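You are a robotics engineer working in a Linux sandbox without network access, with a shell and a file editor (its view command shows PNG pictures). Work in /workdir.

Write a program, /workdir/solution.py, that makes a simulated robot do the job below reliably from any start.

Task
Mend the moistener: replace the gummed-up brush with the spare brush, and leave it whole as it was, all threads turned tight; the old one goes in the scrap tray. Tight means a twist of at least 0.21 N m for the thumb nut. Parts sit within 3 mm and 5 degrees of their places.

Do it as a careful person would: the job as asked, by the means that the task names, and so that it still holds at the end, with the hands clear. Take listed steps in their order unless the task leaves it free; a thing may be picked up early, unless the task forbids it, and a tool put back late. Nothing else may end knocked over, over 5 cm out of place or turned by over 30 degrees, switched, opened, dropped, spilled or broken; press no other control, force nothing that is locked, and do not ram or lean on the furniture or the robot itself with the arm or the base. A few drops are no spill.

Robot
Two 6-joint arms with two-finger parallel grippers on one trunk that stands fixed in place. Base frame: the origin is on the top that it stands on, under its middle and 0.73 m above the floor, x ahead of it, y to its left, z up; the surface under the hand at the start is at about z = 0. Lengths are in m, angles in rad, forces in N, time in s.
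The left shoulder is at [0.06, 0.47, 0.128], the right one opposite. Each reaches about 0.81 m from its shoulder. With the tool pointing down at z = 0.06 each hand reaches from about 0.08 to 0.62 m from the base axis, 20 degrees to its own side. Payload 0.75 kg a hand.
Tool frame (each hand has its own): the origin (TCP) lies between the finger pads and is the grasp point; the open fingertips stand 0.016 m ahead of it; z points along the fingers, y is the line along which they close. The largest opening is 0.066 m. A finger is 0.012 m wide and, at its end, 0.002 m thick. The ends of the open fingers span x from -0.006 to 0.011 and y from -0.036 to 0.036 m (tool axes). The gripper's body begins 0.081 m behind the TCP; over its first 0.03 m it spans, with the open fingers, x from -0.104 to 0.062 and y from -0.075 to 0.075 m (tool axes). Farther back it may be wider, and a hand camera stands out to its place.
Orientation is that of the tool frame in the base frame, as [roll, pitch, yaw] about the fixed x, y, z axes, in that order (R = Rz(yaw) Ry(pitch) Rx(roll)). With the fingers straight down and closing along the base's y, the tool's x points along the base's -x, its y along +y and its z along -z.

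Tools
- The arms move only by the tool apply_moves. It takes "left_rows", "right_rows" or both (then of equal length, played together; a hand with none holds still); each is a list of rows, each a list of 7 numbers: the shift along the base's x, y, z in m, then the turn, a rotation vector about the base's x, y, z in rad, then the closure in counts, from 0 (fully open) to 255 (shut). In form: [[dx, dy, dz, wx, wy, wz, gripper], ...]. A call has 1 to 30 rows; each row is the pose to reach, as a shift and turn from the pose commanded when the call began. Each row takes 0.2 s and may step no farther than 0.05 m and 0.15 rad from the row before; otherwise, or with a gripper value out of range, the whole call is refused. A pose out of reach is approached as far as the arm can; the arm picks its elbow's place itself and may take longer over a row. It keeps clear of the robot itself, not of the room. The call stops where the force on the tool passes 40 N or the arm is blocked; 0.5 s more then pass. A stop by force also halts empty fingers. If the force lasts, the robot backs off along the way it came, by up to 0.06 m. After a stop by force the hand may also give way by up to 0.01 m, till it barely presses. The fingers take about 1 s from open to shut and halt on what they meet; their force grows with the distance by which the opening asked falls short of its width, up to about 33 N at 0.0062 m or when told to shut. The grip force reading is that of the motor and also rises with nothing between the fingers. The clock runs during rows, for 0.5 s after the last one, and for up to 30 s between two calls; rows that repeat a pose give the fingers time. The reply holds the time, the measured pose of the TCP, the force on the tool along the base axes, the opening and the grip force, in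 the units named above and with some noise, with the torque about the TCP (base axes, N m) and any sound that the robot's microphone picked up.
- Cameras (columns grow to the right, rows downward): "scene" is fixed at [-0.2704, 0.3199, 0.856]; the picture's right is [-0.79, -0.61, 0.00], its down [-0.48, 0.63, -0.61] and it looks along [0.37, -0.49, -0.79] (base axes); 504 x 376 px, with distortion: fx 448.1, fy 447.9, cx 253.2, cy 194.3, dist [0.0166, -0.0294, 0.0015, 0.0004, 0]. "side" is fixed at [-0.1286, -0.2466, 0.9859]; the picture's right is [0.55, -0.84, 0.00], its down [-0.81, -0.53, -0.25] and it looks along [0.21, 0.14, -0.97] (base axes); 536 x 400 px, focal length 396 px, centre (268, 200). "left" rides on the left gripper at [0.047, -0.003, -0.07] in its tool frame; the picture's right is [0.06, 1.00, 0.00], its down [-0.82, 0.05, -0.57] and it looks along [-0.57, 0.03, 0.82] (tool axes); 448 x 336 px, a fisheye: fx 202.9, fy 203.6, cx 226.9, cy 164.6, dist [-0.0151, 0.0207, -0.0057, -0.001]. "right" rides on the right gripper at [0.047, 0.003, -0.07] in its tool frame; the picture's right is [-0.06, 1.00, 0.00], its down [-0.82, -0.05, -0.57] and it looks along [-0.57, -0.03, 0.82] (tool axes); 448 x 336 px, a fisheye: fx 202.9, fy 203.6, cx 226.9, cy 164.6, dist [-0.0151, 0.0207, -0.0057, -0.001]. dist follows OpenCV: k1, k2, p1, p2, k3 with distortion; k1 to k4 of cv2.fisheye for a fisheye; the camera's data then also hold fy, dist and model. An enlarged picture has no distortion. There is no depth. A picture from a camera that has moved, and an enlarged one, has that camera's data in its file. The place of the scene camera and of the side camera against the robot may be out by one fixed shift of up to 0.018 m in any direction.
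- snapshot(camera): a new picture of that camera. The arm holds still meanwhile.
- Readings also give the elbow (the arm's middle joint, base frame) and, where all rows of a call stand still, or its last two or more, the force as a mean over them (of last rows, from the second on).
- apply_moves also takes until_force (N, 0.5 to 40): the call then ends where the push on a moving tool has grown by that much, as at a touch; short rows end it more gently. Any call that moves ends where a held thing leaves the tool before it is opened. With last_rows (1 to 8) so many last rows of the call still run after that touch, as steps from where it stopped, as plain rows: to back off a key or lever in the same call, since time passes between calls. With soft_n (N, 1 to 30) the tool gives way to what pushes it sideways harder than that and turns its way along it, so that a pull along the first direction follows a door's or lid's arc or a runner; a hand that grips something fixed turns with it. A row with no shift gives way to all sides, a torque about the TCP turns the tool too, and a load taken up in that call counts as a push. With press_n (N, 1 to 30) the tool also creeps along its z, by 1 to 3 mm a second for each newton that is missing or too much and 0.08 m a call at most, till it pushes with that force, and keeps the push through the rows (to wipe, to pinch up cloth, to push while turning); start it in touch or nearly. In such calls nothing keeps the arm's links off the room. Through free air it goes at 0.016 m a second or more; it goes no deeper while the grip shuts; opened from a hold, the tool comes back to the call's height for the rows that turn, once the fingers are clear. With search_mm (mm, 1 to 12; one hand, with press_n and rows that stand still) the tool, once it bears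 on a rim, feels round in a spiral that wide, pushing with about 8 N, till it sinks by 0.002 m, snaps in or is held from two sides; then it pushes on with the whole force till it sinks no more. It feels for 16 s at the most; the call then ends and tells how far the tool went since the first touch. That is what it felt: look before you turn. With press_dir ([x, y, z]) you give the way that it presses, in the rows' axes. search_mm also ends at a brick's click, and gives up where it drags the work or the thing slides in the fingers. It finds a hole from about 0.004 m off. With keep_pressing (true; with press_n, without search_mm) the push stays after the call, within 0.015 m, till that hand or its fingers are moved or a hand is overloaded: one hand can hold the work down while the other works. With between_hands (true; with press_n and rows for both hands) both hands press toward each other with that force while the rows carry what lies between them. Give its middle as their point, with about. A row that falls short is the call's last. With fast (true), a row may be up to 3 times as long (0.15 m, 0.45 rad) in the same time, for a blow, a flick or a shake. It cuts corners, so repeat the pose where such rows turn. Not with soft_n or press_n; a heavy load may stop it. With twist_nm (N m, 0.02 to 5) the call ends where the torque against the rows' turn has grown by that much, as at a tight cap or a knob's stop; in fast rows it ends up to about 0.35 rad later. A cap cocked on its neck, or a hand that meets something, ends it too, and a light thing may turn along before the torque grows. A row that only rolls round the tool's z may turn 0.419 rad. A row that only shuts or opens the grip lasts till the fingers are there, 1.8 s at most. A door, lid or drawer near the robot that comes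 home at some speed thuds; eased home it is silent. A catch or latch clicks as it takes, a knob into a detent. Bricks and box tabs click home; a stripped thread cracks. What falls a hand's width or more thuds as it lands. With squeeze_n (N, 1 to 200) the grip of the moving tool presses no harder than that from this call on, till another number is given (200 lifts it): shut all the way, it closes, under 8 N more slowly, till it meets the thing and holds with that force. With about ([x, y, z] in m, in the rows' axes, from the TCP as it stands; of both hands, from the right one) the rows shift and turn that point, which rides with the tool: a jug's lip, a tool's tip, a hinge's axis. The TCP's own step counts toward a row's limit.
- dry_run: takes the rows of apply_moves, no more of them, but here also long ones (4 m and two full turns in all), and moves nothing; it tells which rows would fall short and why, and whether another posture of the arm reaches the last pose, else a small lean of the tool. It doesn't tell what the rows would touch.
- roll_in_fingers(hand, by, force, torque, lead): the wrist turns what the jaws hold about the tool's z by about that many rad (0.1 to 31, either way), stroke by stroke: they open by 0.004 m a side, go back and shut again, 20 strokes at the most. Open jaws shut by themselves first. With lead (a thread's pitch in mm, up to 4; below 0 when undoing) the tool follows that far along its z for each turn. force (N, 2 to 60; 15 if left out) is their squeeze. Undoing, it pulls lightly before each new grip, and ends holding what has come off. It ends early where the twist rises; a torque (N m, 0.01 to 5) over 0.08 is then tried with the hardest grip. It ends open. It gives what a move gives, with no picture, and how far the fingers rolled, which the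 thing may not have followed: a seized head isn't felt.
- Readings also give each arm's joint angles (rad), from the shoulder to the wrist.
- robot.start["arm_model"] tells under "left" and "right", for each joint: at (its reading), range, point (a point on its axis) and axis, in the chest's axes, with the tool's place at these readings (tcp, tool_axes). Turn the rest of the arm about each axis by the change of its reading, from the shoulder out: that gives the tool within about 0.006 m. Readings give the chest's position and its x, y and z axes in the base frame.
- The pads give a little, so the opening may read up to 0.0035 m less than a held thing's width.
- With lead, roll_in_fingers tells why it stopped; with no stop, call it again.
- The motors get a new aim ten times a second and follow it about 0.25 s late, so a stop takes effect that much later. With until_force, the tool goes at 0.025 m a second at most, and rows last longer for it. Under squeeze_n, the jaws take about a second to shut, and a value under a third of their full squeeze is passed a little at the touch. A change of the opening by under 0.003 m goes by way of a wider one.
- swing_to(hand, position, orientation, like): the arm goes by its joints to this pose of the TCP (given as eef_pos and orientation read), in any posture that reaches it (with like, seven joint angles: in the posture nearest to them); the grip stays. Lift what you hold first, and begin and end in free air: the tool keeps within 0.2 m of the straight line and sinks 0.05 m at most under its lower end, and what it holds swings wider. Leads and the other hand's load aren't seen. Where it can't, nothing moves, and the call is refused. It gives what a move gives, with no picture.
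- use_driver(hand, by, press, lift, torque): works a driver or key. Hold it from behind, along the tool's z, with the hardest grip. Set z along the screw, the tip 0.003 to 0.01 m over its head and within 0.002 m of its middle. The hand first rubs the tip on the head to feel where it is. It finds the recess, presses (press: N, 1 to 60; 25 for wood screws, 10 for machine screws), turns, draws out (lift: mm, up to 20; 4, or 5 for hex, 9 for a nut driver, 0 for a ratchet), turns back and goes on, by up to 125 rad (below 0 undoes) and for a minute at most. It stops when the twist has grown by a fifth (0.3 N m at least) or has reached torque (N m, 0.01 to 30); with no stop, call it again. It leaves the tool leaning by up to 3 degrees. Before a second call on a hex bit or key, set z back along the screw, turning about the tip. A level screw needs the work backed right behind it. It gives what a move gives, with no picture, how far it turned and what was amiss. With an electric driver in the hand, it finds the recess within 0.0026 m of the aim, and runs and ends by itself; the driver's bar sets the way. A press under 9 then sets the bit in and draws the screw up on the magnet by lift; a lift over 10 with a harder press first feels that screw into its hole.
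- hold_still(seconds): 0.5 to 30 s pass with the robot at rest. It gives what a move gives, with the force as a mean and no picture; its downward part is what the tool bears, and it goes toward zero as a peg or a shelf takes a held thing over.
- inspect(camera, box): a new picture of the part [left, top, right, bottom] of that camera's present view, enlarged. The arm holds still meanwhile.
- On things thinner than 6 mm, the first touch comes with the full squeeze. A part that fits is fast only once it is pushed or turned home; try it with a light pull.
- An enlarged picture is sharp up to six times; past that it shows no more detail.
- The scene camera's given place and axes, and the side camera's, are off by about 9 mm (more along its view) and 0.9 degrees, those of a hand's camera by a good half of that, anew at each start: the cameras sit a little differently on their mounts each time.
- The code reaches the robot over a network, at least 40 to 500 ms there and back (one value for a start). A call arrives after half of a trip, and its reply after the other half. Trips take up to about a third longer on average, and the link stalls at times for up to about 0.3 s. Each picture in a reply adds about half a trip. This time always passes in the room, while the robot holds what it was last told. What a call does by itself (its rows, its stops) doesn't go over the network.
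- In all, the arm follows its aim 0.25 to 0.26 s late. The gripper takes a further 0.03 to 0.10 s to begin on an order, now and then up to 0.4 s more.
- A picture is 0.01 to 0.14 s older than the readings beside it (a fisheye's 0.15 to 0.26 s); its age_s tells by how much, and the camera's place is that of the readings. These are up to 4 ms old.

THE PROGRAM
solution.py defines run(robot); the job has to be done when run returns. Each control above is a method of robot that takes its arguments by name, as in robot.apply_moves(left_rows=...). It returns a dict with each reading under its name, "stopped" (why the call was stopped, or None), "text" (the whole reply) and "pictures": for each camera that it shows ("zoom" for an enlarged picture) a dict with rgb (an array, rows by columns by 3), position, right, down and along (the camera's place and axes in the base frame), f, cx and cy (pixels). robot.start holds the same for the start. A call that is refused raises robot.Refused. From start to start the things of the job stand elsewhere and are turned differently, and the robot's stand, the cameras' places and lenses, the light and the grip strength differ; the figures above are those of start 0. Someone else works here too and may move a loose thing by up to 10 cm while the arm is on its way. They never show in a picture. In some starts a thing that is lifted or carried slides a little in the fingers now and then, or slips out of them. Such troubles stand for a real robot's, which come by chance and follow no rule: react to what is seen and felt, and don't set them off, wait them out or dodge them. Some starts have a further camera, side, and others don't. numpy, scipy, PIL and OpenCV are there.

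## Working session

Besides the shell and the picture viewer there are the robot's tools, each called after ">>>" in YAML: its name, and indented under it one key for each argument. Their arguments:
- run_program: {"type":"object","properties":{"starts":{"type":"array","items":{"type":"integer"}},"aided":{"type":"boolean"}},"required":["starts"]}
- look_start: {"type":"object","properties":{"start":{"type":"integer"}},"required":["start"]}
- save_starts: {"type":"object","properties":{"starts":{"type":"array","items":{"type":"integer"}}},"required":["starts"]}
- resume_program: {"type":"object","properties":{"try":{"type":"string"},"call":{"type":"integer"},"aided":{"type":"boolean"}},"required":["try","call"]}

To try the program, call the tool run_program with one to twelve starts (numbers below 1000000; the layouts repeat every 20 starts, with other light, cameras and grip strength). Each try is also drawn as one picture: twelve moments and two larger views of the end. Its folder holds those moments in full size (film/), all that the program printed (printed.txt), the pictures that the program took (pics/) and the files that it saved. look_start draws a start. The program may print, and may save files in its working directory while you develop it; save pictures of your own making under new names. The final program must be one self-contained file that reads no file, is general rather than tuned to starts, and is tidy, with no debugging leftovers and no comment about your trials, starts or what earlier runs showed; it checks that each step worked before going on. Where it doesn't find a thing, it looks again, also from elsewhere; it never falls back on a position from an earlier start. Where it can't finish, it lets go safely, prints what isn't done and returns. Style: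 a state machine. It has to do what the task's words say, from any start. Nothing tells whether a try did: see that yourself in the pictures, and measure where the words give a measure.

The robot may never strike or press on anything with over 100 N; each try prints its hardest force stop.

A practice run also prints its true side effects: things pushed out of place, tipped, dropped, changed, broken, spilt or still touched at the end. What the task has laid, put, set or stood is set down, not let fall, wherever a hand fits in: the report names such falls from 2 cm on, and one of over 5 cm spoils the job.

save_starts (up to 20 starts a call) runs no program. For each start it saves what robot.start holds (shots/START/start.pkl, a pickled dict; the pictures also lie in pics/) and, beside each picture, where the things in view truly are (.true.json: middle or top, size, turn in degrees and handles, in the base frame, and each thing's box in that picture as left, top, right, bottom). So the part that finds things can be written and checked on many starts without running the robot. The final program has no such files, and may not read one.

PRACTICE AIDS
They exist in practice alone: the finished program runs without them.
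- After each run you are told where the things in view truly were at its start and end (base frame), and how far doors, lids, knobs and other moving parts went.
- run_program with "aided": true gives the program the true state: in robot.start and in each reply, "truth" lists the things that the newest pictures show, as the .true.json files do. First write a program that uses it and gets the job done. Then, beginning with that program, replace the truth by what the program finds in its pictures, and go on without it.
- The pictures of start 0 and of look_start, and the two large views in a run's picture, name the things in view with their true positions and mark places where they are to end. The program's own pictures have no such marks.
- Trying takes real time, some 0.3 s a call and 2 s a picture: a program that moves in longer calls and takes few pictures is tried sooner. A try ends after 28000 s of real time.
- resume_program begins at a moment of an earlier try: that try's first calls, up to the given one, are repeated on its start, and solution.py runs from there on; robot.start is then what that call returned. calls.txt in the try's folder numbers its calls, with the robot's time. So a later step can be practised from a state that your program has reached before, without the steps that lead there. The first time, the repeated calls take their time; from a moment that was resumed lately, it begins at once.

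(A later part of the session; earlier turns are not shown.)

>>> resume_program:
  try: "022_start33"
  call: 532
  aided: true

```text
start 33: the program ran to its end; ended at 887 s after 74 calls; force stops 0; side effects: none; picture: runs/024_start33/film.png
truly, at the start (base frame, m): clean brush middle [0.208, -0.05, 0.044], turned -90.0 degrees; spare brush middle [0.328, -0.235, 0.042], turned -122.0 degrees; clean brush middle [0.272, -0.05, 0.044], turned -90.0 degrees; keeper plate middle [0.24, -0.05, 0.056], turned -90.0 degrees; thumb nut middle [0.24, -0.126, 0.055], turned -90.0 degrees; gummed-up brush middle [0.24, -0.05, 0.044], turned -90.0 degrees; wet scrap top [0.23, 0.19, 0.004], turned -90.0 degrees; leaflet middle [0.509, 0.074, 0.133], turned -88.0 degrees; scrap tray middle [0.23, 0.19, 0.02], turned -90.0 degrees; brush stand middle [0.328, -0.235, 0.01], turned -122.0 degrees
truly, at the end (base frame, m): clean brush middle [0.208, -0.05, 0.044], turned -90.0 degrees; spare brush middle [0.24, -0.05, 0.044], turned -90.0 degrees; clean brush middle [0.272, -0.05, 0.044], turned -90.0 degrees; keeper plate middle [0.24, -0.05, 0.056], turned -90.0 degrees; thumb nut middle [0.24, -0.126, 0.055], turned -110.0 degrees; gummed-up brush middle [0.23, 0.188, 0.04], turned -90.0 degrees; wet scrap top [0.23, 0.19, 0.004], turned -90.0 degrees; brush stand middle [0.328, -0.235, 0.01], turned -122.0 degrees; scrap tray middle [0.23, 0.19, 0.02], turned -90.0 degrees; leaflet middle [0.509, 0.074, 0.133], turned -88.0 degrees
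nut [-93.0]
-0.45:0.12 -0.45:0.36 -0.43:0.38 -0.40:0.39[-94.0] -0.38:0.41 -0.35:0.27 -0.32:0.31 -0.30:0.31[-95.0] -0.27:0.36 -0.24:0.28 -0.22:0.30 -0.19:0.31[-96.0] -0.18:0.42 -0.15:0.39 -0.13:0.46 -0.11:0.53[-98.0] -0.09:0.55 -0.07:0.61 -0.04:0.63 -0.02:0.64[-101.0] 0.01:0.63 0.04:0.62 0.06:0.64 0.09:0.64[-103.0] 0.11:0.57 0.13:0.58 0.17:0.54 0.18:0.52[-105.0] 0.23:0.33 0.24:0.54 0.27:0.53 0.28:0.64[-106.0] 0.33:0.46 0.34:0.54 0.38:0.50 0.40:0.35[-107.0] 0.43:0.28 0.46:0.29 0.48:0.28 0.50:0.34[-108.0] 0.52:0.39 0.55:0.40 0.56:0.50 0.59:0.51[-109.0] 0.61:0.56 0.64:0.45 0.68:0.37 0.70:0.48[-110.0]
free
0.75:0.00 0.77:-0.01 0.81:0.02 0.83:-0.05[-110.0] 0.85:-0.02
0.83:-0.06 0.81:-0.08 0.78:0.01 0.75:-0.05[-110.0] 0.73:-0.07
```

```bash
cd /workdir && cat mk.sh && wc -l src/*.py && cat solution.py | head -60
```

```text
#!/bin/bash
cd /workdir; cat src/geom.py src/vision.py src/fit.py src/models.py src/find.py src/world.py src/arm.py src/job.py src/devlog.py "$@" > solution.py; python3 -m py_compile solution.py; python3 -m pyflakes solution.py 2>/dev/null; date
   209 src/arm.py
    83 src/devlog.py
     3 src/drops1.py
   115 src/find.py
   276 src/fit.py
   113 src/geom.py
    28 src/inject.py
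   647 src/job.py
   375 src/job_draft.py
    77 src/models.py
    78 src/vision.py
   229 src/world.py
  2233 total
def run(robot):
    def nut():
        return [t['yaw'] for t in robot.snapshot(camera='right')['truth'] if t['name'] == 'thumb nut']
    def sweep(grip, count, step):
        out = []
        for k in range(count):
            r = robot.apply_moves(right_rows=[[0, 0, 0, 0, 0, step, grip]] * 3)
            out.append('%.2f:%.2f' % (r['right_joint angles'][6], r['right_moment'][2]) + (str(nut()) if grip and k % 4 == 3 else '')
                       + ''.join(l for l in r['text'].split('\n') if 'sound' in l or 'crack' in l))
        print(' '.join(out))
    print('nut', nut())
    if robot.start['t'] > 500:
        sweep(255, 48, -0.025)
    else:
        sweep(255, 20, 0.025)
    robot.apply_moves(right_rows=[[0, 0, 0, 0, 0, 0, 80]])
    print('free')
    sweep(80, 5, -0.025)
    sweep(80, 5, 0.025)
```

```bash
cd /workdir && cat src/job.py
```

```text
# ---------------------------------------------------------------- looking and moving

class Worker:
    """Both arms and the cameras, with the skills of looking, reaching, taking and laying down."""
    LOOKOUTS = [(0.22, 0.08), (0.22, 0.25), (0.24, 0.42)]      # for the left hand; mirrored for the right one

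    def __init__(self, robot):
        self.robot, self.bench = robot, Bench()
        self.arms = [Arm(robot, 'left'), Arm(robot, 'right')]
        self.resting = []
        self.uses = Counter()                                  # of each hold, in all and at each spot
        self.stranded, self.daring = None, 0                   # a thing for which no hold is found, and how often

    def held(self):
        return next((thing for thing in self.bench.parts if thing.host in self.arms), None)

    def doubt(self, thing):
        """Have a thing sought anew, unless it sits in the moistener."""
        if thing.root is not self.bench.tub:
            thing.root.lose()

    def measure(self, arm, things, guess, doubt, span=0.012, stray=None, detail=0.0):
        """The motion that takes some things from where they are thought to be to where the arm's camera sees them, or
        None. They are sought within span across the view, or as far as stray along and about the axes of guess, a frame
        that rides with them; doubt is given in these axes too, and detail is a radius round its origin to enlarge."""
        solids = [solid for thing in things for solid in placed(thing.solids + thing.trim * (len(things) == 1), inv(guess) @ thing.pose)]
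        prior, whole = inv(arm.camera) @ guess, arm.snapshot()
        scene = [arm.fingers()] + self.bench.scene(arm.camera, things)
        if stray is None:
            starts = [(start, (8, 6, 4, 3)) for start in [prior] + seek(whole, solids, prior, span, (-0.06, 0, 0.06))]
        else:
            starts = [(start, (5, 3)) for start in scatter(whole, solids, prior, scene, stray)]
        starts.append((prior, (5, 3)))
        merit = lambda fit: fit[1] - 0.025 * np.linalg.norm(difference(inv(prior) @ fit[0], np.eye(4)) / doubt)
        rough = [refine([whole], solids, start, scene, doubt, reaches) for start, reaches in starts]
        parts = [corners(solids)] + ([detail * np.vstack([np.eye(3), -np.eye(3)])] if detail else [])
        views = [whole] + [arm.zoom(whole, apply(max(rough, key=merit)[0], points)) for points in parts]
        fits = [refine(views, solids, fit[0], scene, doubt, (4, 3, 2), start[0]) for fit, start in zip(rough, starts)]
        pose, agreement = max(fits, key=merit)
        trace('saw', things[0].name, agreement, (inv(prior) @ pose)[:3, 3] * 1000, rotvec(inv(prior) @ pose) * 1000)  # DEV
        record(self, arm, things, views, solids, prior, pose, scene, doubt, span, agreement)  # DEV
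        return arm.camera @ pose @ inv(guess) if agreement > GOOD_FIT else None

    def sight_moistener(self, arm, point, doubt=0.01, span=0.012, detail=0.0):
        """Set the arm's idea of where its hand is by the moistener, which is fixed to the bench; returns whether seen."""
        tub = self.bench.tub
        doubts = [doubt] * 3 + [0.01 + 2 * doubt] * 3
        change = self.measure(arm, self.bench.group(tub), frame(point, tub.pose[:3, :3]), doubts, span, detail=detail)
        if change is not None:
            arm.correct(inv(change) @ arm.camera)
        return change is not None

    def sight(self, arm, thing, span=0.012):
        """Look at a thing that no hand holds, together with what it sits in. If it is not there, it is lost."""
        root, middle = thing.root, apply(thing.pose, thing.middle)
        if root is self.bench.tub:
            if not self.sight_moistener(arm, middle, span=span):
                raise Setback('the moistener does not look as it should')
            return
        leeway = 0.02 if tilt(root.pose) < 0.1 else 0.05
        change = self.measure(arm, self.bench.group(root), frame(middle), [0.01] * 3 + [leeway, leeway, 0.1], span)
        if change is None:
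            root.lose()
            raise Setback(f'the {root.name} is not where it was')
        root.put(change @ root.pose)

    def sight_held(self, thing):
        """See how a thing sits in the fingers now."""
        arm = thing.host
        change = self.measure(arm, [thing], backed(arm.pose @ frame(PAD), 0.006), [0.004, 0.001, 0.005, 0.012, 0.05, 0.015],
                              stray=[0.01, 0, 0.011, 0, 0.12, 0])
        if change is not None:
            thing.put(change @ thing.pose, arm)

    def strain(self, arm, hand):
        """How ill a pose suits an arm: near the end of a joint's range, the pole or a bulky thing, or far over on the other side."""
        joints = arm.posture(hand)
        if joints is None:
            return np.inf
        room = np.minimum(joints - arm.chain.range[:, 0], arm.chain.range[:, 1] - joints)
        pole = np.linalg.norm(apply(hand, PALM)[:, :2], axis=1).min()
        return (np.maximum([0.1, 0.1, 0.65, 1.4, 0.15, 0.5] - room, 0) @ [5, 5, 4, 2, 3, 2] + 3 * max(0.6 - joints[4], 0)
                + max(1.0 - joints[2], 0)
                + 0.02 * abs(joints[5]) + 30 * max(0.075 - pole, 0) + 2 * max(-arm.side * hand[1, 3] - 0.1, 0)
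                + 3 * self.bench.intrusion([hand], PALM))

    def bulk(self, arm):
        """Points of a hand and its load, in the tool's axes."""
        return np.vstack([hand_cloud(arm.width)] + [apply(thing.place, thing.cloud) for thing in self.bench.parts if thing.host is arm])

    def heights(self, arm, hands):
        """How high the hand must be at each of some poses for it and its load to pass over everything."""
        load = [thing for thing in self.bench.parts if thing.host is arm]
        relief = ndimage.maximum_filter(self.bench.relief(load), 5)
        points, hands = apply_all(np.array(hands), self.bulk(arm)), np.array(hands)
        return hands[:, 2, 3] + (self.bench.at(relief, points) - points[..., 2]).max(0) + (0.018 if load else 0.035)

    def fly(self, arm, goal):
        """Go to a pose, round bulky things and no higher than it takes to pass over everything on the way."""
        routes = [(arm.route(goal, bow), bow) for bow in (0.0, 0.2, -0.2, 0.4, -0.4)]
        route = min((option for option in routes if not option[1] or self.strain(arm, option[0][len(option[0]) // 2]) < 1.0),
                    key=lambda option: self.bench.intrusion(option[0], self.bulk(arm)) + 0.06 * abs(option[1]))[0]
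        heights = ndimage.maximum_filter1d(self.heights(arm, route), 5)
        route = [raised(hand, max(height - hand[2, 3], 0)) for hand, height in zip(route, heights)]
        stopped = route[0][2, 3] > arm.pose[2, 3] + 0.008 and arm.line(route[0], 0.015)['stopped']
        stopped = stopped or arm.trace(route[1:])['stopped']
        if stopped or (arm.miss(goal)[1] > 0.008 and arm.line(goal, 0.015)['stopped']):
            raise Setback(f'the {arm.name} hand met something on its way')
        if np.linalg.norm(arm.miss(goal)[:2]) > 0.03:
            raise Setback(f'the {arm.name} hand fell short of its goal')

    def rest(self, arm):
        if arm not in self.resting:
            self.fly(arm, hand_pose([0.24, arm.side * 0.36, 0.22], -arm.side * 0.6))
            self.resting.append(arm)

    def cross(self, arm, goal):
        """Send one hand to a pose, with the other one out of its way."""
        self.resting = [other for other in self.resting if other is not arm]
        for other in self.arms:
            if other is not arm:
                self.rest(other)
        self.fly(arm, goal)

    def usable_arms(self):
        return [self.held().host] if self.held() else self.arms

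    def hover(self, point, height, heading=0.0, arms=None):
        """Bring a hand about a height over a point, facing along or against heading if that suits; returns its
        arm, or None if no hand gets there."""
        options = []
        for arm in arms or self.usable_arms():
            toward = np.array([0.22, arm.side * 0.15]) - point[:2]
            choices = [(turn, shift) for turn in np.arange(8) * np.pi / 4 for shift in (0.0, 0.05, 0.1)]
            hands = [hand_pose([*(point[:2] + shift * unit(toward)), point[2] + height], heading + turn) for turn, shift in choices]
            for (turn, shift), hand, least in zip(choices, hands, self.heights(arm, hands)):
                rise = max(least - hand[2, 3], 0)
                options.append((0.4 * abs(np.sin(turn)) + 8 * shift + 5 * rise + self.strain(arm, raised(hand, rise)), arm, raised(hand, rise)))
        cost, arm, hand = min(options, key=lambda option: option[0])
        if cost == np.inf:
            return None
        self.cross(arm, hand)
        if not self.held():
            arm.grip(OPENING)
        return arm

    def lookouts(self, arm):
        """Sights of the arm's half of the bench."""
        for x, y in self.LOOKOUTS:
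            self.cross(arm, hand_pose([x, arm.side * y, 0.2], -arm.side * np.pi / 2))
            yield arm.snapshot(), [arm.fingers()]

    def fixed_sights(self):
        for camera in ('scene', 'side'):
            if camera in self.robot.start['pictures']:
                yield View(self.robot.snapshot(camera=camera)['pictures'][camera]), []

    def sights_for(self, thing):
        """Sights in which to seek a thing: from over where it last was, by the fixed cameras, then from all round."""
        for heading in (0.0, np.pi / 2) if thing.last_seen is not None else ():
            arm = self.hover(np.r_[thing.last_seen[:2], 0.0], 0.19, heading)
            if arm:
                yield arm.snapshot(), [arm.fingers()]
        for arm in () if self.held() else self.arms:
            self.rest(arm)
        yield from self.fixed_sights()
        for arm in self.usable_arms():
            yield from self.lookouts(arm)

    def candidates(self, thing, solids, sight, allowed, looseness=0.03):
        """Poses at which a sight seems to show a thing, each with its merit and its looseness, the best first."""
        view, fingers = sight
        scene = fingers + self.bench.scene(view.pose)
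        ways = [(thing.rests[:1], (0.0,), looseness)]
        if thing in self.bench.parts:
            ways = [(thing.rests, (0.0, 0.04), looseness), (ASKEW, (0.0, 0.02, 0.04), 0.16)]
        found = [(pose, merit - 0.6 * loose, loose) for tips, levels, loose in ways
                 for pose, merit in hunt(view, solids, thing.mark, thing.turns(tips), levels, loose, scene, allowed)]
        return sorted(found, key=lambda item: -item[1])

    def opening(self, thing, pose, hold):
        """The opening that leaves the fingers most room on their way to a hold on a thing at a pose; None if there is none."""
        lowest, options = thing.lowest(pose), []
        for spare in (0.007, 0.01, 0.014, 0.018):
            width = min(hold.width + spare, OPENING)
            points = np.vstack([apply(backed(pose @ hold.pose, back), hand_cloud(width)) for back in (0.0, 0.02, 0.05)])
            room = self.bench.clearance(points, thing, lowest if lowest < 0.012 else 0.0)
            options.append((min(room, spare / 2) + 0.1 * spare, room, width))
        _, room, width = max(options)
        return width if room > 0.0005 - 0.001 * self.daring else None

    def upright_first(self, hold, places):
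        """Those of some places, each a pose and a cost, at which a hold keeps the hand steep, at a cost for its lean."""
        leans = [np.pi - tilt(pose @ hold.pose) for pose, _ in places]
        steep = [(pose, cost + 0.5 * (lean + lean ** 2)) for (pose, cost), lean in zip(places, leans)
                 if lean < 1.0 + 0.1 * self.daring]
        return sorted(steep, key=lambda place: place[1])

    def easiest(self, arm, thing, hold, places, bound=np.inf):
        """Of some places, the one at which an arm has a hold most easily, and the cost; None if it passes bound."""
        best = None
        for pose, cost in self.upright_first(hold, places):
            if cost < bound and self.opening(thing, pose, hold):
                hand = pose @ hold.pose
                cost += self.strain(arm, hand)
                cost += self.strain(arm, raised(hand, 0.08)) if cost < bound else 0.0
                if cost < bound:
                    best, bound = pose, cost
        return best, bound

    def choose(self, thing, places):
        """The arm, the hold and the place with which a thing is moved most easily."""
        if thing.host in self.arms:
            arm = thing.host
            hold = Hold(inv(thing.place), arm.width, 0.0)
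            place = self.easiest(arm, thing, hold, places)[0]
            if place is None:
                self.let_down(thing)
                raise Setback(f'the {thing.name} cannot be laid down as it is held')
            return arm, hold, place
        starts, best, bound = [(thing.pose @ twin, 0.0) for twin in thing.twins], None, np.inf
        spot = tuple(np.round(apply(thing.pose, thing.middle)[:2] / 0.03))
        for index, hold in enumerate(thing.holds):
            ends = self.upright_first(hold, places)
            for arm in self.arms if ends else ():
                key = thing.name, arm.name, index
                cost = hold.cost + 0.4 * max(self.uses[key] - 1, 0) + self.uses[key, spot] ** 2
                start, start_cost = self.easiest(arm, thing, hold, starts, bound - cost - ends[0][1])
                if start is not None:
                    place, place_cost = self.easiest(arm, thing, hold, places, bound - cost - start_cost)
                    if place is not None:
                        best, bound = (arm, hold, key, start, place), cost + start_cost + place_cost
        if best is None:
            self.stranded, self.daring = thing, self.daring + 1
            self.doubt(thing)
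            raise Setback(f'no hand can move the {thing.name} from where it lies')
        arm, hold, key, start, place = best
        trace('chose', thing.name, arm.name, key[2], bound, place[:3, 3], heading_of(place), tilt(place))  # DEV
        thing.put(start, thing.host)
        self.uses.update([key, (key, spot)])
        return arm, hold, place

    def righting(self, thing, pose, bound=8.0):
        """How hard it would be to take a thing at a pose in such a way that it can be stood upright."""
        starts = [(pose @ twin, 0.0) for twin in thing.twins]
        for arm, hold in product(self.arms, thing.holds):
            if self.upright_first(hold, [(np.eye(4), 0.0)]):
                bound = self.easiest(arm, thing, hold, starts, bound)[1]
        return bound

    def take(self, arm, thing, hold):
        """Grasp a thing, unless it is held already, and lift it clear."""
        if thing.host is arm:
            return
        hand = lambda back: backed(thing.pose @ hold.pose, back)
        self.cross(arm, hand(0.075))
        arm.grip(self.opening(thing, thing.pose, hold))
        self.sight(arm, thing, 0.025)
        arm.line(hand(0.04), 0.012)
        self.sight(arm, thing)
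< truncated lines 262-363 >
...(thing is not old and bench.in_the_way(thing)) or (thing is self.stranded and thing.root not in (tub, bench.tray)):
                return 'park', thing
        if old.host is not bench.tray or spare.host is not tub:
            if nut.host is tub:
                return 'undo_nut', nut
            if plate.host is tub:
                return 'park', plate
            return ('seat', spare) if old.host is bench.tray else ('scrap', old)
        for thing in (plate, nut):
            if thing.host is not tub:
                return 'seat', thing
        return ('finish', None) if self.tight else ('tighten', nut)

    def plan(self):
        """Choose the next step from how things stand, unless it has been tried too often."""
        if self.suspect and not self.held():
            self.suspect.lose()
            self.suspect = None
        step = state, self.subject = self.next_step()
        self.visits[step] += 1
        return state if self.visits[step] <= self.TRIES else 'finish'

    def survey(self):
        for arm in self.arms:
            self.rest(arm)
            arm.grip(OPENING)
            if arm.calibrate() < 0.72 and not any(arm.calibrate() >= 0.72 for _ in self.lookouts(arm)) and arm.mount_merit < GOOD_FIT:
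                raise Setback(f'the {arm.name} camera does not show the fingertips')
            self.rest(arm)
        self.sights = list(self.fixed_sights())
        self.bench.chart(self.sights)
        return 'plan'

    def search(self):
        bench, thing, tried = self.bench, self.subject, []
        solids = thing.solids + [solid for other in bench.group(thing)[1:] for solid in placed(other.solids, other.place)]
        reachable = lambda place: -0.05 < place[0] < 0.6 and abs(place[1]) < 0.62
        for sight in self.sights_for(thing):
            for rough, merit, _ in self.candidates(thing, solids, sight, reachable)[:4]:
                middle = apply(rough, thing.middle)
                trace('candidate', thing.name, merit, middle, heading_of(rough), tilt(rough))  # DEV
                if merit > 0.2 and all(np.linalg.norm(middle - other) > 0.05 for other in tried):
                    tried.append(middle)
                    if self.confirm(thing, solids, rough):
                        return 'plan'
        if thing is bench.stand and thing.last_seen is not None:
            bench.spare.put(None)
        raise Setback(f'the {thing.name} is not to be seen')

    def confirm(self, thing, solids, rough):
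        """Look closely where a thing seems to be, and take it as found if it is there."""
        bench, middle = self.bench, apply(rough, thing.middle)
        arm = self.hover(middle, 0.11, heading_of(rough) + thing.aspect + (self.visits['search', thing] - 1) * np.pi / 2)
        if not arm:
            return False
        if thing in bench.parts and bench.gap(middle[None], [bench.tub]) < 0.05:
            self.sight_moistener(arm, middle)
        whole, fingers = arm.snapshot(), [arm.fingers()]
        near = lambda place: np.linalg.norm(place[:2] - middle[:2]) < 0.12
        looseness = 0.08 if thing is bench.tub else 0.03
        found = self.candidates(thing, solids, (whole, fingers), near, looseness)[:4]
        if not found:
            return False
        views = [whole, arm.zoom(whole, apply(inv(arm.camera) @ found[0][0], 1.2 * corners(solids) - 0.2 * thing.middle))]
        if thing in bench.parts:
            found += self.candidates(thing, solids, (views[1], fingers), near)[:4]
        scene, fits = fingers + bench.scene(arm.camera), []
        for (start, merit, loose), reaches in product(found, [(4, 3, 2), (10, 7, 4, 3, 2)]):
            pose, agreement = refine(views, solids + thing.trim, inv(arm.camera) @ start, scene, [0.01] * 3 + [loose, loose, 0.1],
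                                     reaches, pivot=thing.middle)
            sunk = 0.0 if thing is bench.tub else bench.overlap(thing, arm.camera @ pose)
            fits.append((agreement + 0.5 * (merit - 0.6 * loose) - 15 * sunk, agreement - 8 * sunk, arm.camera @ pose))
        _, agreement, pose = max(fits, key=lambda fit: fit[0])
        trace('confirm', thing.name, agreement, apply(pose, thing.middle), heading_of(pose), tilt(pose), [(round(f[0], 2), round(tilt(f[2]), 2)) for f in fits])  # DEV
        record(self, arm, [thing], views, solids, inv(arm.camera) @ rough, inv(arm.camera) @ pose, scene, None, -1, agreement)  # DEV
        if agreement < GOOD_FIT:
            return False
        thing.put(pose)
        if thing is bench.tub:
            self.anchor(arm, heading_of(rough), views[1])
        elif thing in bench.parts:
            bench.sort_in(thing)
        elif thing.last_seen is None:
            self.sights.append((whole, fingers))
        if thing.last_seen is None:
            bench.chart(self.sights)
        return True

    def anchor(self, arm, heading, view):
        """Level the moistener's pose, by which the arms are set from now on, and tell its darkest brush."""
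        bench, seen = self.bench, self.bench.tub.pose
        tops = apply_all(np.array([inv(arm.camera) @ brush.pose for brush in bench.brushes]),
                         np.linspace([0, -0.025, 0.069], [0, 0.025, 0.069], 15))
        self.gummed = bench.brushes[np.median(view.sample(view.log, view.project(tops)).mean(-1), 0).argmin()]
        self.gummed.solids = GUMMED_BRUSH
        level = frame(rotation=yawed(heading))
        bench.tub.put(frame([*(arm.pose[:3, 3] + apply(level, -apply(inv(seen), arm.pose[:3, 3])))[:2], 0.0]) @ level)
        arm.correct(bench.tub.pose @ inv(seen) @ arm.camera)

    def sweep(self):
        """Set both arms by the moistener, and map the bench from their cameras."""
        bench, sights = self.bench, []
        middle = apply(bench.tub.pose, bench.tub.middle)
        for arm in sorted(self.arms, key=lambda arm: arm in self.resting):
            if self.hover(middle, 0.11, heading_of(bench.tub.pose), [arm]) and not self.sight_moistener(arm, middle, 0.03, 0.035):
                raise Setback('the moistener does not look as it should')
            sights += [(arm.snapshot(), [arm.fingers()]), *self.lookouts(arm)]
        bench.old.put(self.gummed.pose, bench.tub)
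        bench.old.seat = bench.spare.seat = self.gummed.place
        self.gummed.put(None)
        self.sights = sights
        bench.chart(sights)
        return 'plan'

    def park(self):
        """Lay a part on the bare bench: upright and facing as on its seat, or else so that it can be righted next."""
        thing, places = self.subject, []
        for rest, yaw in product(thing.rests if tilt(thing.pose) > 0.2 else thing.rests[:1], circle(8)):
            for pose, cost in self.bench.spots(thing, self.bench.tub.pose[:3, :3] @ yaw @ rest):
                places.append((pose, cost + (2.0 + self.righting(thing, pose) if tilt(rest) else 0.15 * abs(heading_of(yaw)))))
        arm, hold, place = self.choose(thing, places)
        self.take(arm, thing, hold)
        self.set_down(thing, place)
        if tilt(place) > 0.1 and thing.pose is not None:
            thing.lose()
        return 'plan'

    def scrap(self):
        old, tray = self.bench.old, self.bench.tray
        places = [(tray.pose @ old.resting(yaw @ rest, (0, 0, FLOOR_Z)), 0.2 * abs(yaw[1, 0]) + 0.3 * tilt(rest))
                  for rest in old.rests + [rest.T for rest in old.rests[1:]] for yaw in circle(4)]
        arm, hold, place = self.choose(old, places)
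        place = inv(tray.pose) @ place
        self.take(arm, old, hold)
        self.cross(arm, raised(tray.pose @ place, 0.055) @ inv(old.place))
        self.sight(arm, tray, 0.025)
        self.set_down(old, tray.pose @ place)
        if old.pose is not None:
            self.bench.sort_in(old)
        return 'plan'

    def seat(self):
        """Fetch a part and fit it into the moistener, having first looked at its seat with the empty hand."""
        thing, bench = self.subject, self.bench
        arm, hold, place = self.choose(thing, [(bench.tub.pose @ thing.seat @ twin, 0.0) for twin in thing.twins])
        self.cross(arm, raised(place, 0.055) @ hold.pose)
        arm.grip(OPENING)
        if not self.sight_moistener(arm, place[:3, 3], span=0.025):
            raise Setback('the moistener does not look as it should')
        self.take(arm, thing, hold)
        self.cross(arm, raised(place, thing.levels[0]) @ inv(thing.place))
        if not any(self.insert(thing, frame([*nudge, 0]) @ place) for nudge in self.NUDGES):
            self.suspect = {bench.plate: bench.spare, bench.nut: bench.plate}.get(thing)
            raise Setback(f'the {thing.name} does not go in')
        self.let_go(thing)
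        thing.put(place)
        self.review(arm, thing)
        return 'plan'

    def insert(self, thing, place):
        """Lower a held part on its seat, looking again on the way. If it catches, draw it back and return False."""
        arm = thing.host
        hand = lambda level: raised(place, level) @ inv(thing.place)
        for level in thing.levels:
            if arm.feel(hand(level)) > 0.004:
                break
            self.sight_moistener(arm, place[:3, 3], 0.005, detail=0.015 if thing is self.bench.nut else 0.0)
            self.sight_held(thing)
            arm.settle(hand(level - 0.002), (0.0007, 0.003, 0.012), thing.place[:3, 3], 4)
        else:
            arm.feel(hand(-0.008))
        self.sight_held(thing)
        trace('inserted', difference(thing.pose, place) * 1000)  # DEV
        if thing.pose[2, 3] < place[2, 3] + 0.0065:
            return True
        arm.line(raised(arm.pose, 0.012), 0.004)
        arm.line(hand(thing.levels[0] + 0.012), 0.008)
        return False

    def review(self, arm, thing):
        """See whether a part that has been let go sits on its seat."""
        middle = apply(thing.pose, thing.middle)
        self.sight_moistener(arm, middle, 0.005)
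        change = self.measure(arm, [thing], frame(middle, thing.pose[:3, :3]), [0.004] * 3 + [0.1, 0.03, 0.03],
                              stray=[0, 0.012, 0.012, 0.4, 0, 0])
        if change is None:
            return thing.lose()
        thing.put(change @ thing.pose)
        self.bench.sort_in(thing)

    def stroke_start(self, arm, height, sense):
        """The pose over the stud from which the wrist can roll a whole stroke; sense is 1 to undo and -1 to tighten."""
        hand = frame(apply(self.bench.tub.pose, [0, STUD_Y, height]), pointing_down(0.0))
        joints = arm.posture(hand)
        if joints is None:
            raise Setback(f'the stud is out of reach of the {arm.name} hand')
        return hand @ frame(rotation=yawed(sense * self.STROKE / 2 - joints[5]))

    def come_to_nut(self, sense):
        """Bring the hand that suits best over the thumb nut, ready for a stroke; returns its arm."""
        top = apply(self.bench.nut.pose, [0, 0, 0.02])
        arm = min(self.arms, key=lambda arm: self.strain(arm, hand_pose(top, 0.0)) - arm.side * top[1])
        self.cross(arm, self.stroke_start(arm, 0.13, sense))
        arm.grip(0.045)
        self.sight(arm, self.bench.nut, 0.025)
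        arm.line(self.stroke_start(arm, 0.105, sense), 0.012)
        self.sight_moistener(arm, top, 0.005, detail=0.02)
        return arm

    def stroke(self, arm, sense, squeeze, **options):
        """Take the nut anew, turn it by a stroke and note how far it has gone; returns whether the stroke was stopped."""
        nut = self.bench.nut
        if arm.width < 0.035:
            arm.grip(0.04)
            arm.roll(arm.joints[5] - sense * self.STROKE / 2)
        arm.settle(self.stroke_start(arm, nut.place[2, 3] + 0.032, sense), (0.001, 0.0015, 0.015), tries=4)
        width, before = arm.grip(0.0, squeeze_n=squeeze), arm.joints[5]
        if abs(width - NUT_HOLDS[0].width) > 0.0035:
            self.leave_nut(arm)
            nut.lose()
            raise Setback('the fingers missed the thumb nut')
        stopped = arm.roll(sense * self.STROKE, push=True, **options)['stopped']
        nut.place[2, 3] = np.clip(nut.place[2, 3] + LEAD * (before - arm.joints[5]) / (2 * np.pi), NUT_Z, NUT_Z + THREAD)
        trace('stroke', before - arm.joints[5], width, nut.place[2, 3] * 1000, stopped or '')  # DEV
        return bool(stopped)

    def leave_nut(self, arm):
        arm.grip(0.045)
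        arm.line(raised(arm.pose, 0.035), 0.012)

    def undo_nut(self):
        nut, tub = self.bench.nut, self.bench.tub
        self.tight = False
        arm = self.come_to_nut(1)
        for _ in range(14):
            if self.stroke(arm, 1, 200):
                break
            if nut.place[2, 3] >= NUT_Z + THREAD:
                place = nut.place
                nut.host, nut.place = arm, frame([0, 0, arm.pose[2, 3] - place[2, 3]], pointing_down(0.0))
                arm.load_width = arm.width
                if self.lift(nut):
                    return 'plan'
                nut.host, nut.place, arm.load_width = tub, place, 0.0
        self.leave_nut(arm)
        raise Setback('the thumb nut does not come off')

    def tighten(self):
        """Run the nut down with a light grip until it bears, then twist it home with the hardest one."""
        nut = self.bench.nut
        arm = self.come_to_nut(-1)
        bears = any(self.stroke(arm, -1, 10, rise=-0.002, twist_nm=0.12) for _ in range(11))
        twisted = False
        if bears and nut.place[2, 3] < NUT_Z + 0.003:
            arm.grip(0.04)
            arm.roll(arm.joints[5] + 0.5)
            arm.settle(frame(apply(nut.pose, [0, 0, 0.031]), arm.pose[:3, :3]), (0.001, 0.0015, 0.015), tries=3)
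            arm.grip(0.0, squeeze_n=200)
            reply = arm.roll(-0.8, stride=0.03, push=True, twist_nm=0.32)
            twisted = 'torque' in (reply['stopped'] or '')
            trace('twist', reply['stopped'], reply[arm.name + '_moment'], arm.width)  # DEV
        self.leave_nut(arm)
        change = self.measure(arm, [nut], frame(apply(nut.pose, nut.middle)), [0.001, 0.001, 0.004] + [0.01] * 3,
                              stray=[0, 0, 0.009, 0, 0, 0])
        if change is not None:
            nut.place[2, 3] = np.clip((change @ nut.pose)[2, 3], NUT_Z, NUT_Z + THREAD)
        self.tight = twisted and nut.place[2, 3] < NUT_Z + 0.004
        if not self.tight and (not bears or self.visits['tighten', nut] % 3 == 0):
            return 'undo_nut'
        return 'plan'

    def finish(self):
        """Leave nothing in the hands, take them out of the way and tell what is not done."""
        steps = [lambda: self.let_down(self.held())] if self.held() else []
        for step in steps + [lambda arm=arm: self.rest(arm) for arm in self.arms]:
            try:
                step()
            except Exception as reason:
                print(f'Setback in finish: {reason}.')
        print('Not done: ' + '; '.join(self.left_to_do()) + '.' if self.left_to_do() else 'The moistener is mended.')


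def run(robot):
    return dev_run(robot)  # DEV
    Job(robot).run()
```

```bash
cd /workdir && sed -n 255,368p src/job.py
```

```text
            return
        hand = lambda back: backed(thing.pose @ hold.pose, back)
        self.cross(arm, hand(0.075))
        arm.grip(self.opening(thing, thing.pose, hold))
        self.sight(arm, thing, 0.025)
        arm.line(hand(0.04), 0.012)
        self.sight(arm, thing)
        arm.settle(hand(0.036), (0.001, 0.004, 0.015), tries=4)
        if arm.feel(hand(0.0), hand(0.0)[:3, 2]) > 0.003 or abs(arm.grip(0.0, squeeze_n=200) - hold.width) > 0.004:
            arm.grip(self.opening(thing, thing.pose, hold) or hold.width + 0.007)
            arm.line(hand(0.05), 0.012)
            self.doubt(thing)
            raise Setback(f'the fingers missed the {thing.name}')
        pad = frame(PAD)
        miss = inv(arm.pose @ pad) @ hand(0.0) @ pad
        thing.host, thing.place = arm, pad @ frame(miss[:3, 3] * [1, 0, 1], rot(rotvec(miss) * [0, 1, 0])) @ inv(hold.pose @ pad)
        arm.load_width = hold.width
        trace('took', thing.name, arm.width, miss[:3, 3] * 1000, rotvec(miss) * 1000)  # DEV
        if not self.lift(thing):
            self.let_go(thing)
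            thing.lose()
            raise Setback(f'the {thing.name} does not come free')

    def lift(self, thing):
        """Draw a held thing straight up until it is clear of everything; returns whether it came."""
        arm = thing.host
        start = arm.pose
        if arm.feel(raised(start, 0.012), (0, 0, 1), 0.006, 14.0) > 0.006:
            return False
        height = max(self.heights(arm, [start])[0] - start[2, 3], 0.025)
        for level in sorted({0.025, height}):
            arm.line(raised(start, level), 0.008)
        self.sight_held(thing)
        return True

    def let_go(self, thing):
        arm, pose = thing.host, thing.pose
        width = self.opening(thing, pose, Hold(inv(thing.place), arm.width, 0.0)) or min(arm.width + 0.007, OPENING)
        thing.put(pose)
        arm.load_width, self.stranded, self.daring = 0.0, None, 0
        arm.grip(width)
        arm.line(backed(arm.pose, 0.045), 0.012)

    def let_down(self, thing):
        """Lower a held thing on whatever lies below it, and leave it there."""
        thing.host.feel(raised(thing.host.pose, -thing.lowest(thing.pose) - 0.02))
        self.let_go(thing)
        thing.lose()

    def set_down(self, thing, place):
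        arm = thing.host
        self.cross(arm, raised(place, 0.022) @ inv(thing.place))
        self.sight_held(thing)
        left = arm.feel(raised(place, -0.02) @ inv(thing.place)) - 0.02
        trace('set down', left * 1000)  # DEV
        self.let_go(thing)
        if left > 0.012:
            thing.lose()


# ---------------------------------------------------------------- the job

class Job(Worker):
    """The state machine. Each state is a method that returns the name of the next one."""
    STROKE = np.radians(300)
    NUDGES = 0.0012 * np.array([[0, 0], [0, 0], [1, 0], [-1, 0], [0, 1], [0, -1], [1.5, 1.5], [-1.5, -1.5], [1.5, -1.5], [-1.5, 1.5]])
    TRIES = 8

    def __init__(self, robot):
        super().__init__(robot)
        self.subject, self.gummed, self.sights, self.tight = None, None, [], False
        self.suspect = None                                    # a seated part that may be what keeps the next one out
        self.visits = Counter()

    def run(self, state='survey'):
        while state:
            checkpoint(self, state)  # DEV
            try:
                state = getattr(self, state)()
            except Dropped:
                print(f'The {self.held().name} slipped from the fingers.')
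                self.held().lose()
                state = 'plan'
            except Exception as reason:
                print(f'Setback in {state}: {reason}.')
                if not isinstance(reason, Setback): import traceback; traceback.print_exc()  # DEV
                state = 'finish' if state == 'plan' else 'plan'

    def left_to_do(self):
        bench = self.bench
        steps = [(bench.old.host is bench.tray, 'the gummed-up brush is not in the scrap tray'),
                 (bench.spare.host is bench.tub, 'the spare brush is not in the moistener'),
                 (bench.plate.host is bench.tub, 'the keeper plate is not on'), (self.tight, 'the thumb nut is not tight')]
        return [words for done, words in steps if not done]

    def next_step(self):
        bench, held = self.bench, self.held()
        tub, nut, plate, old, spare = bench.tub, bench.nut, bench.plate, bench.old, bench.spare
        if not self.sights:
            return 'survey', None
        if tub.pose is not None and old.seat is None:
            return 'sweep', None
        for thing in [tub, bench.tray] + bench.parts:
            if thing.pose is None:
                return 'search', thing.root
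        if held:
            return 'scrap' if held is old else 'park', held
        for thing in bench.parts:
            if (thing is not old and bench.in_the_way(thing)) or (thing is self.stranded and thing.root not in (tub, bench.tray)):
                return 'park', thing
        if old.host is not bench.tray or spare.host is not tub:
            if nut.host is tub:
                return 'undo_nut', nut
            if plate.host is tub:
```

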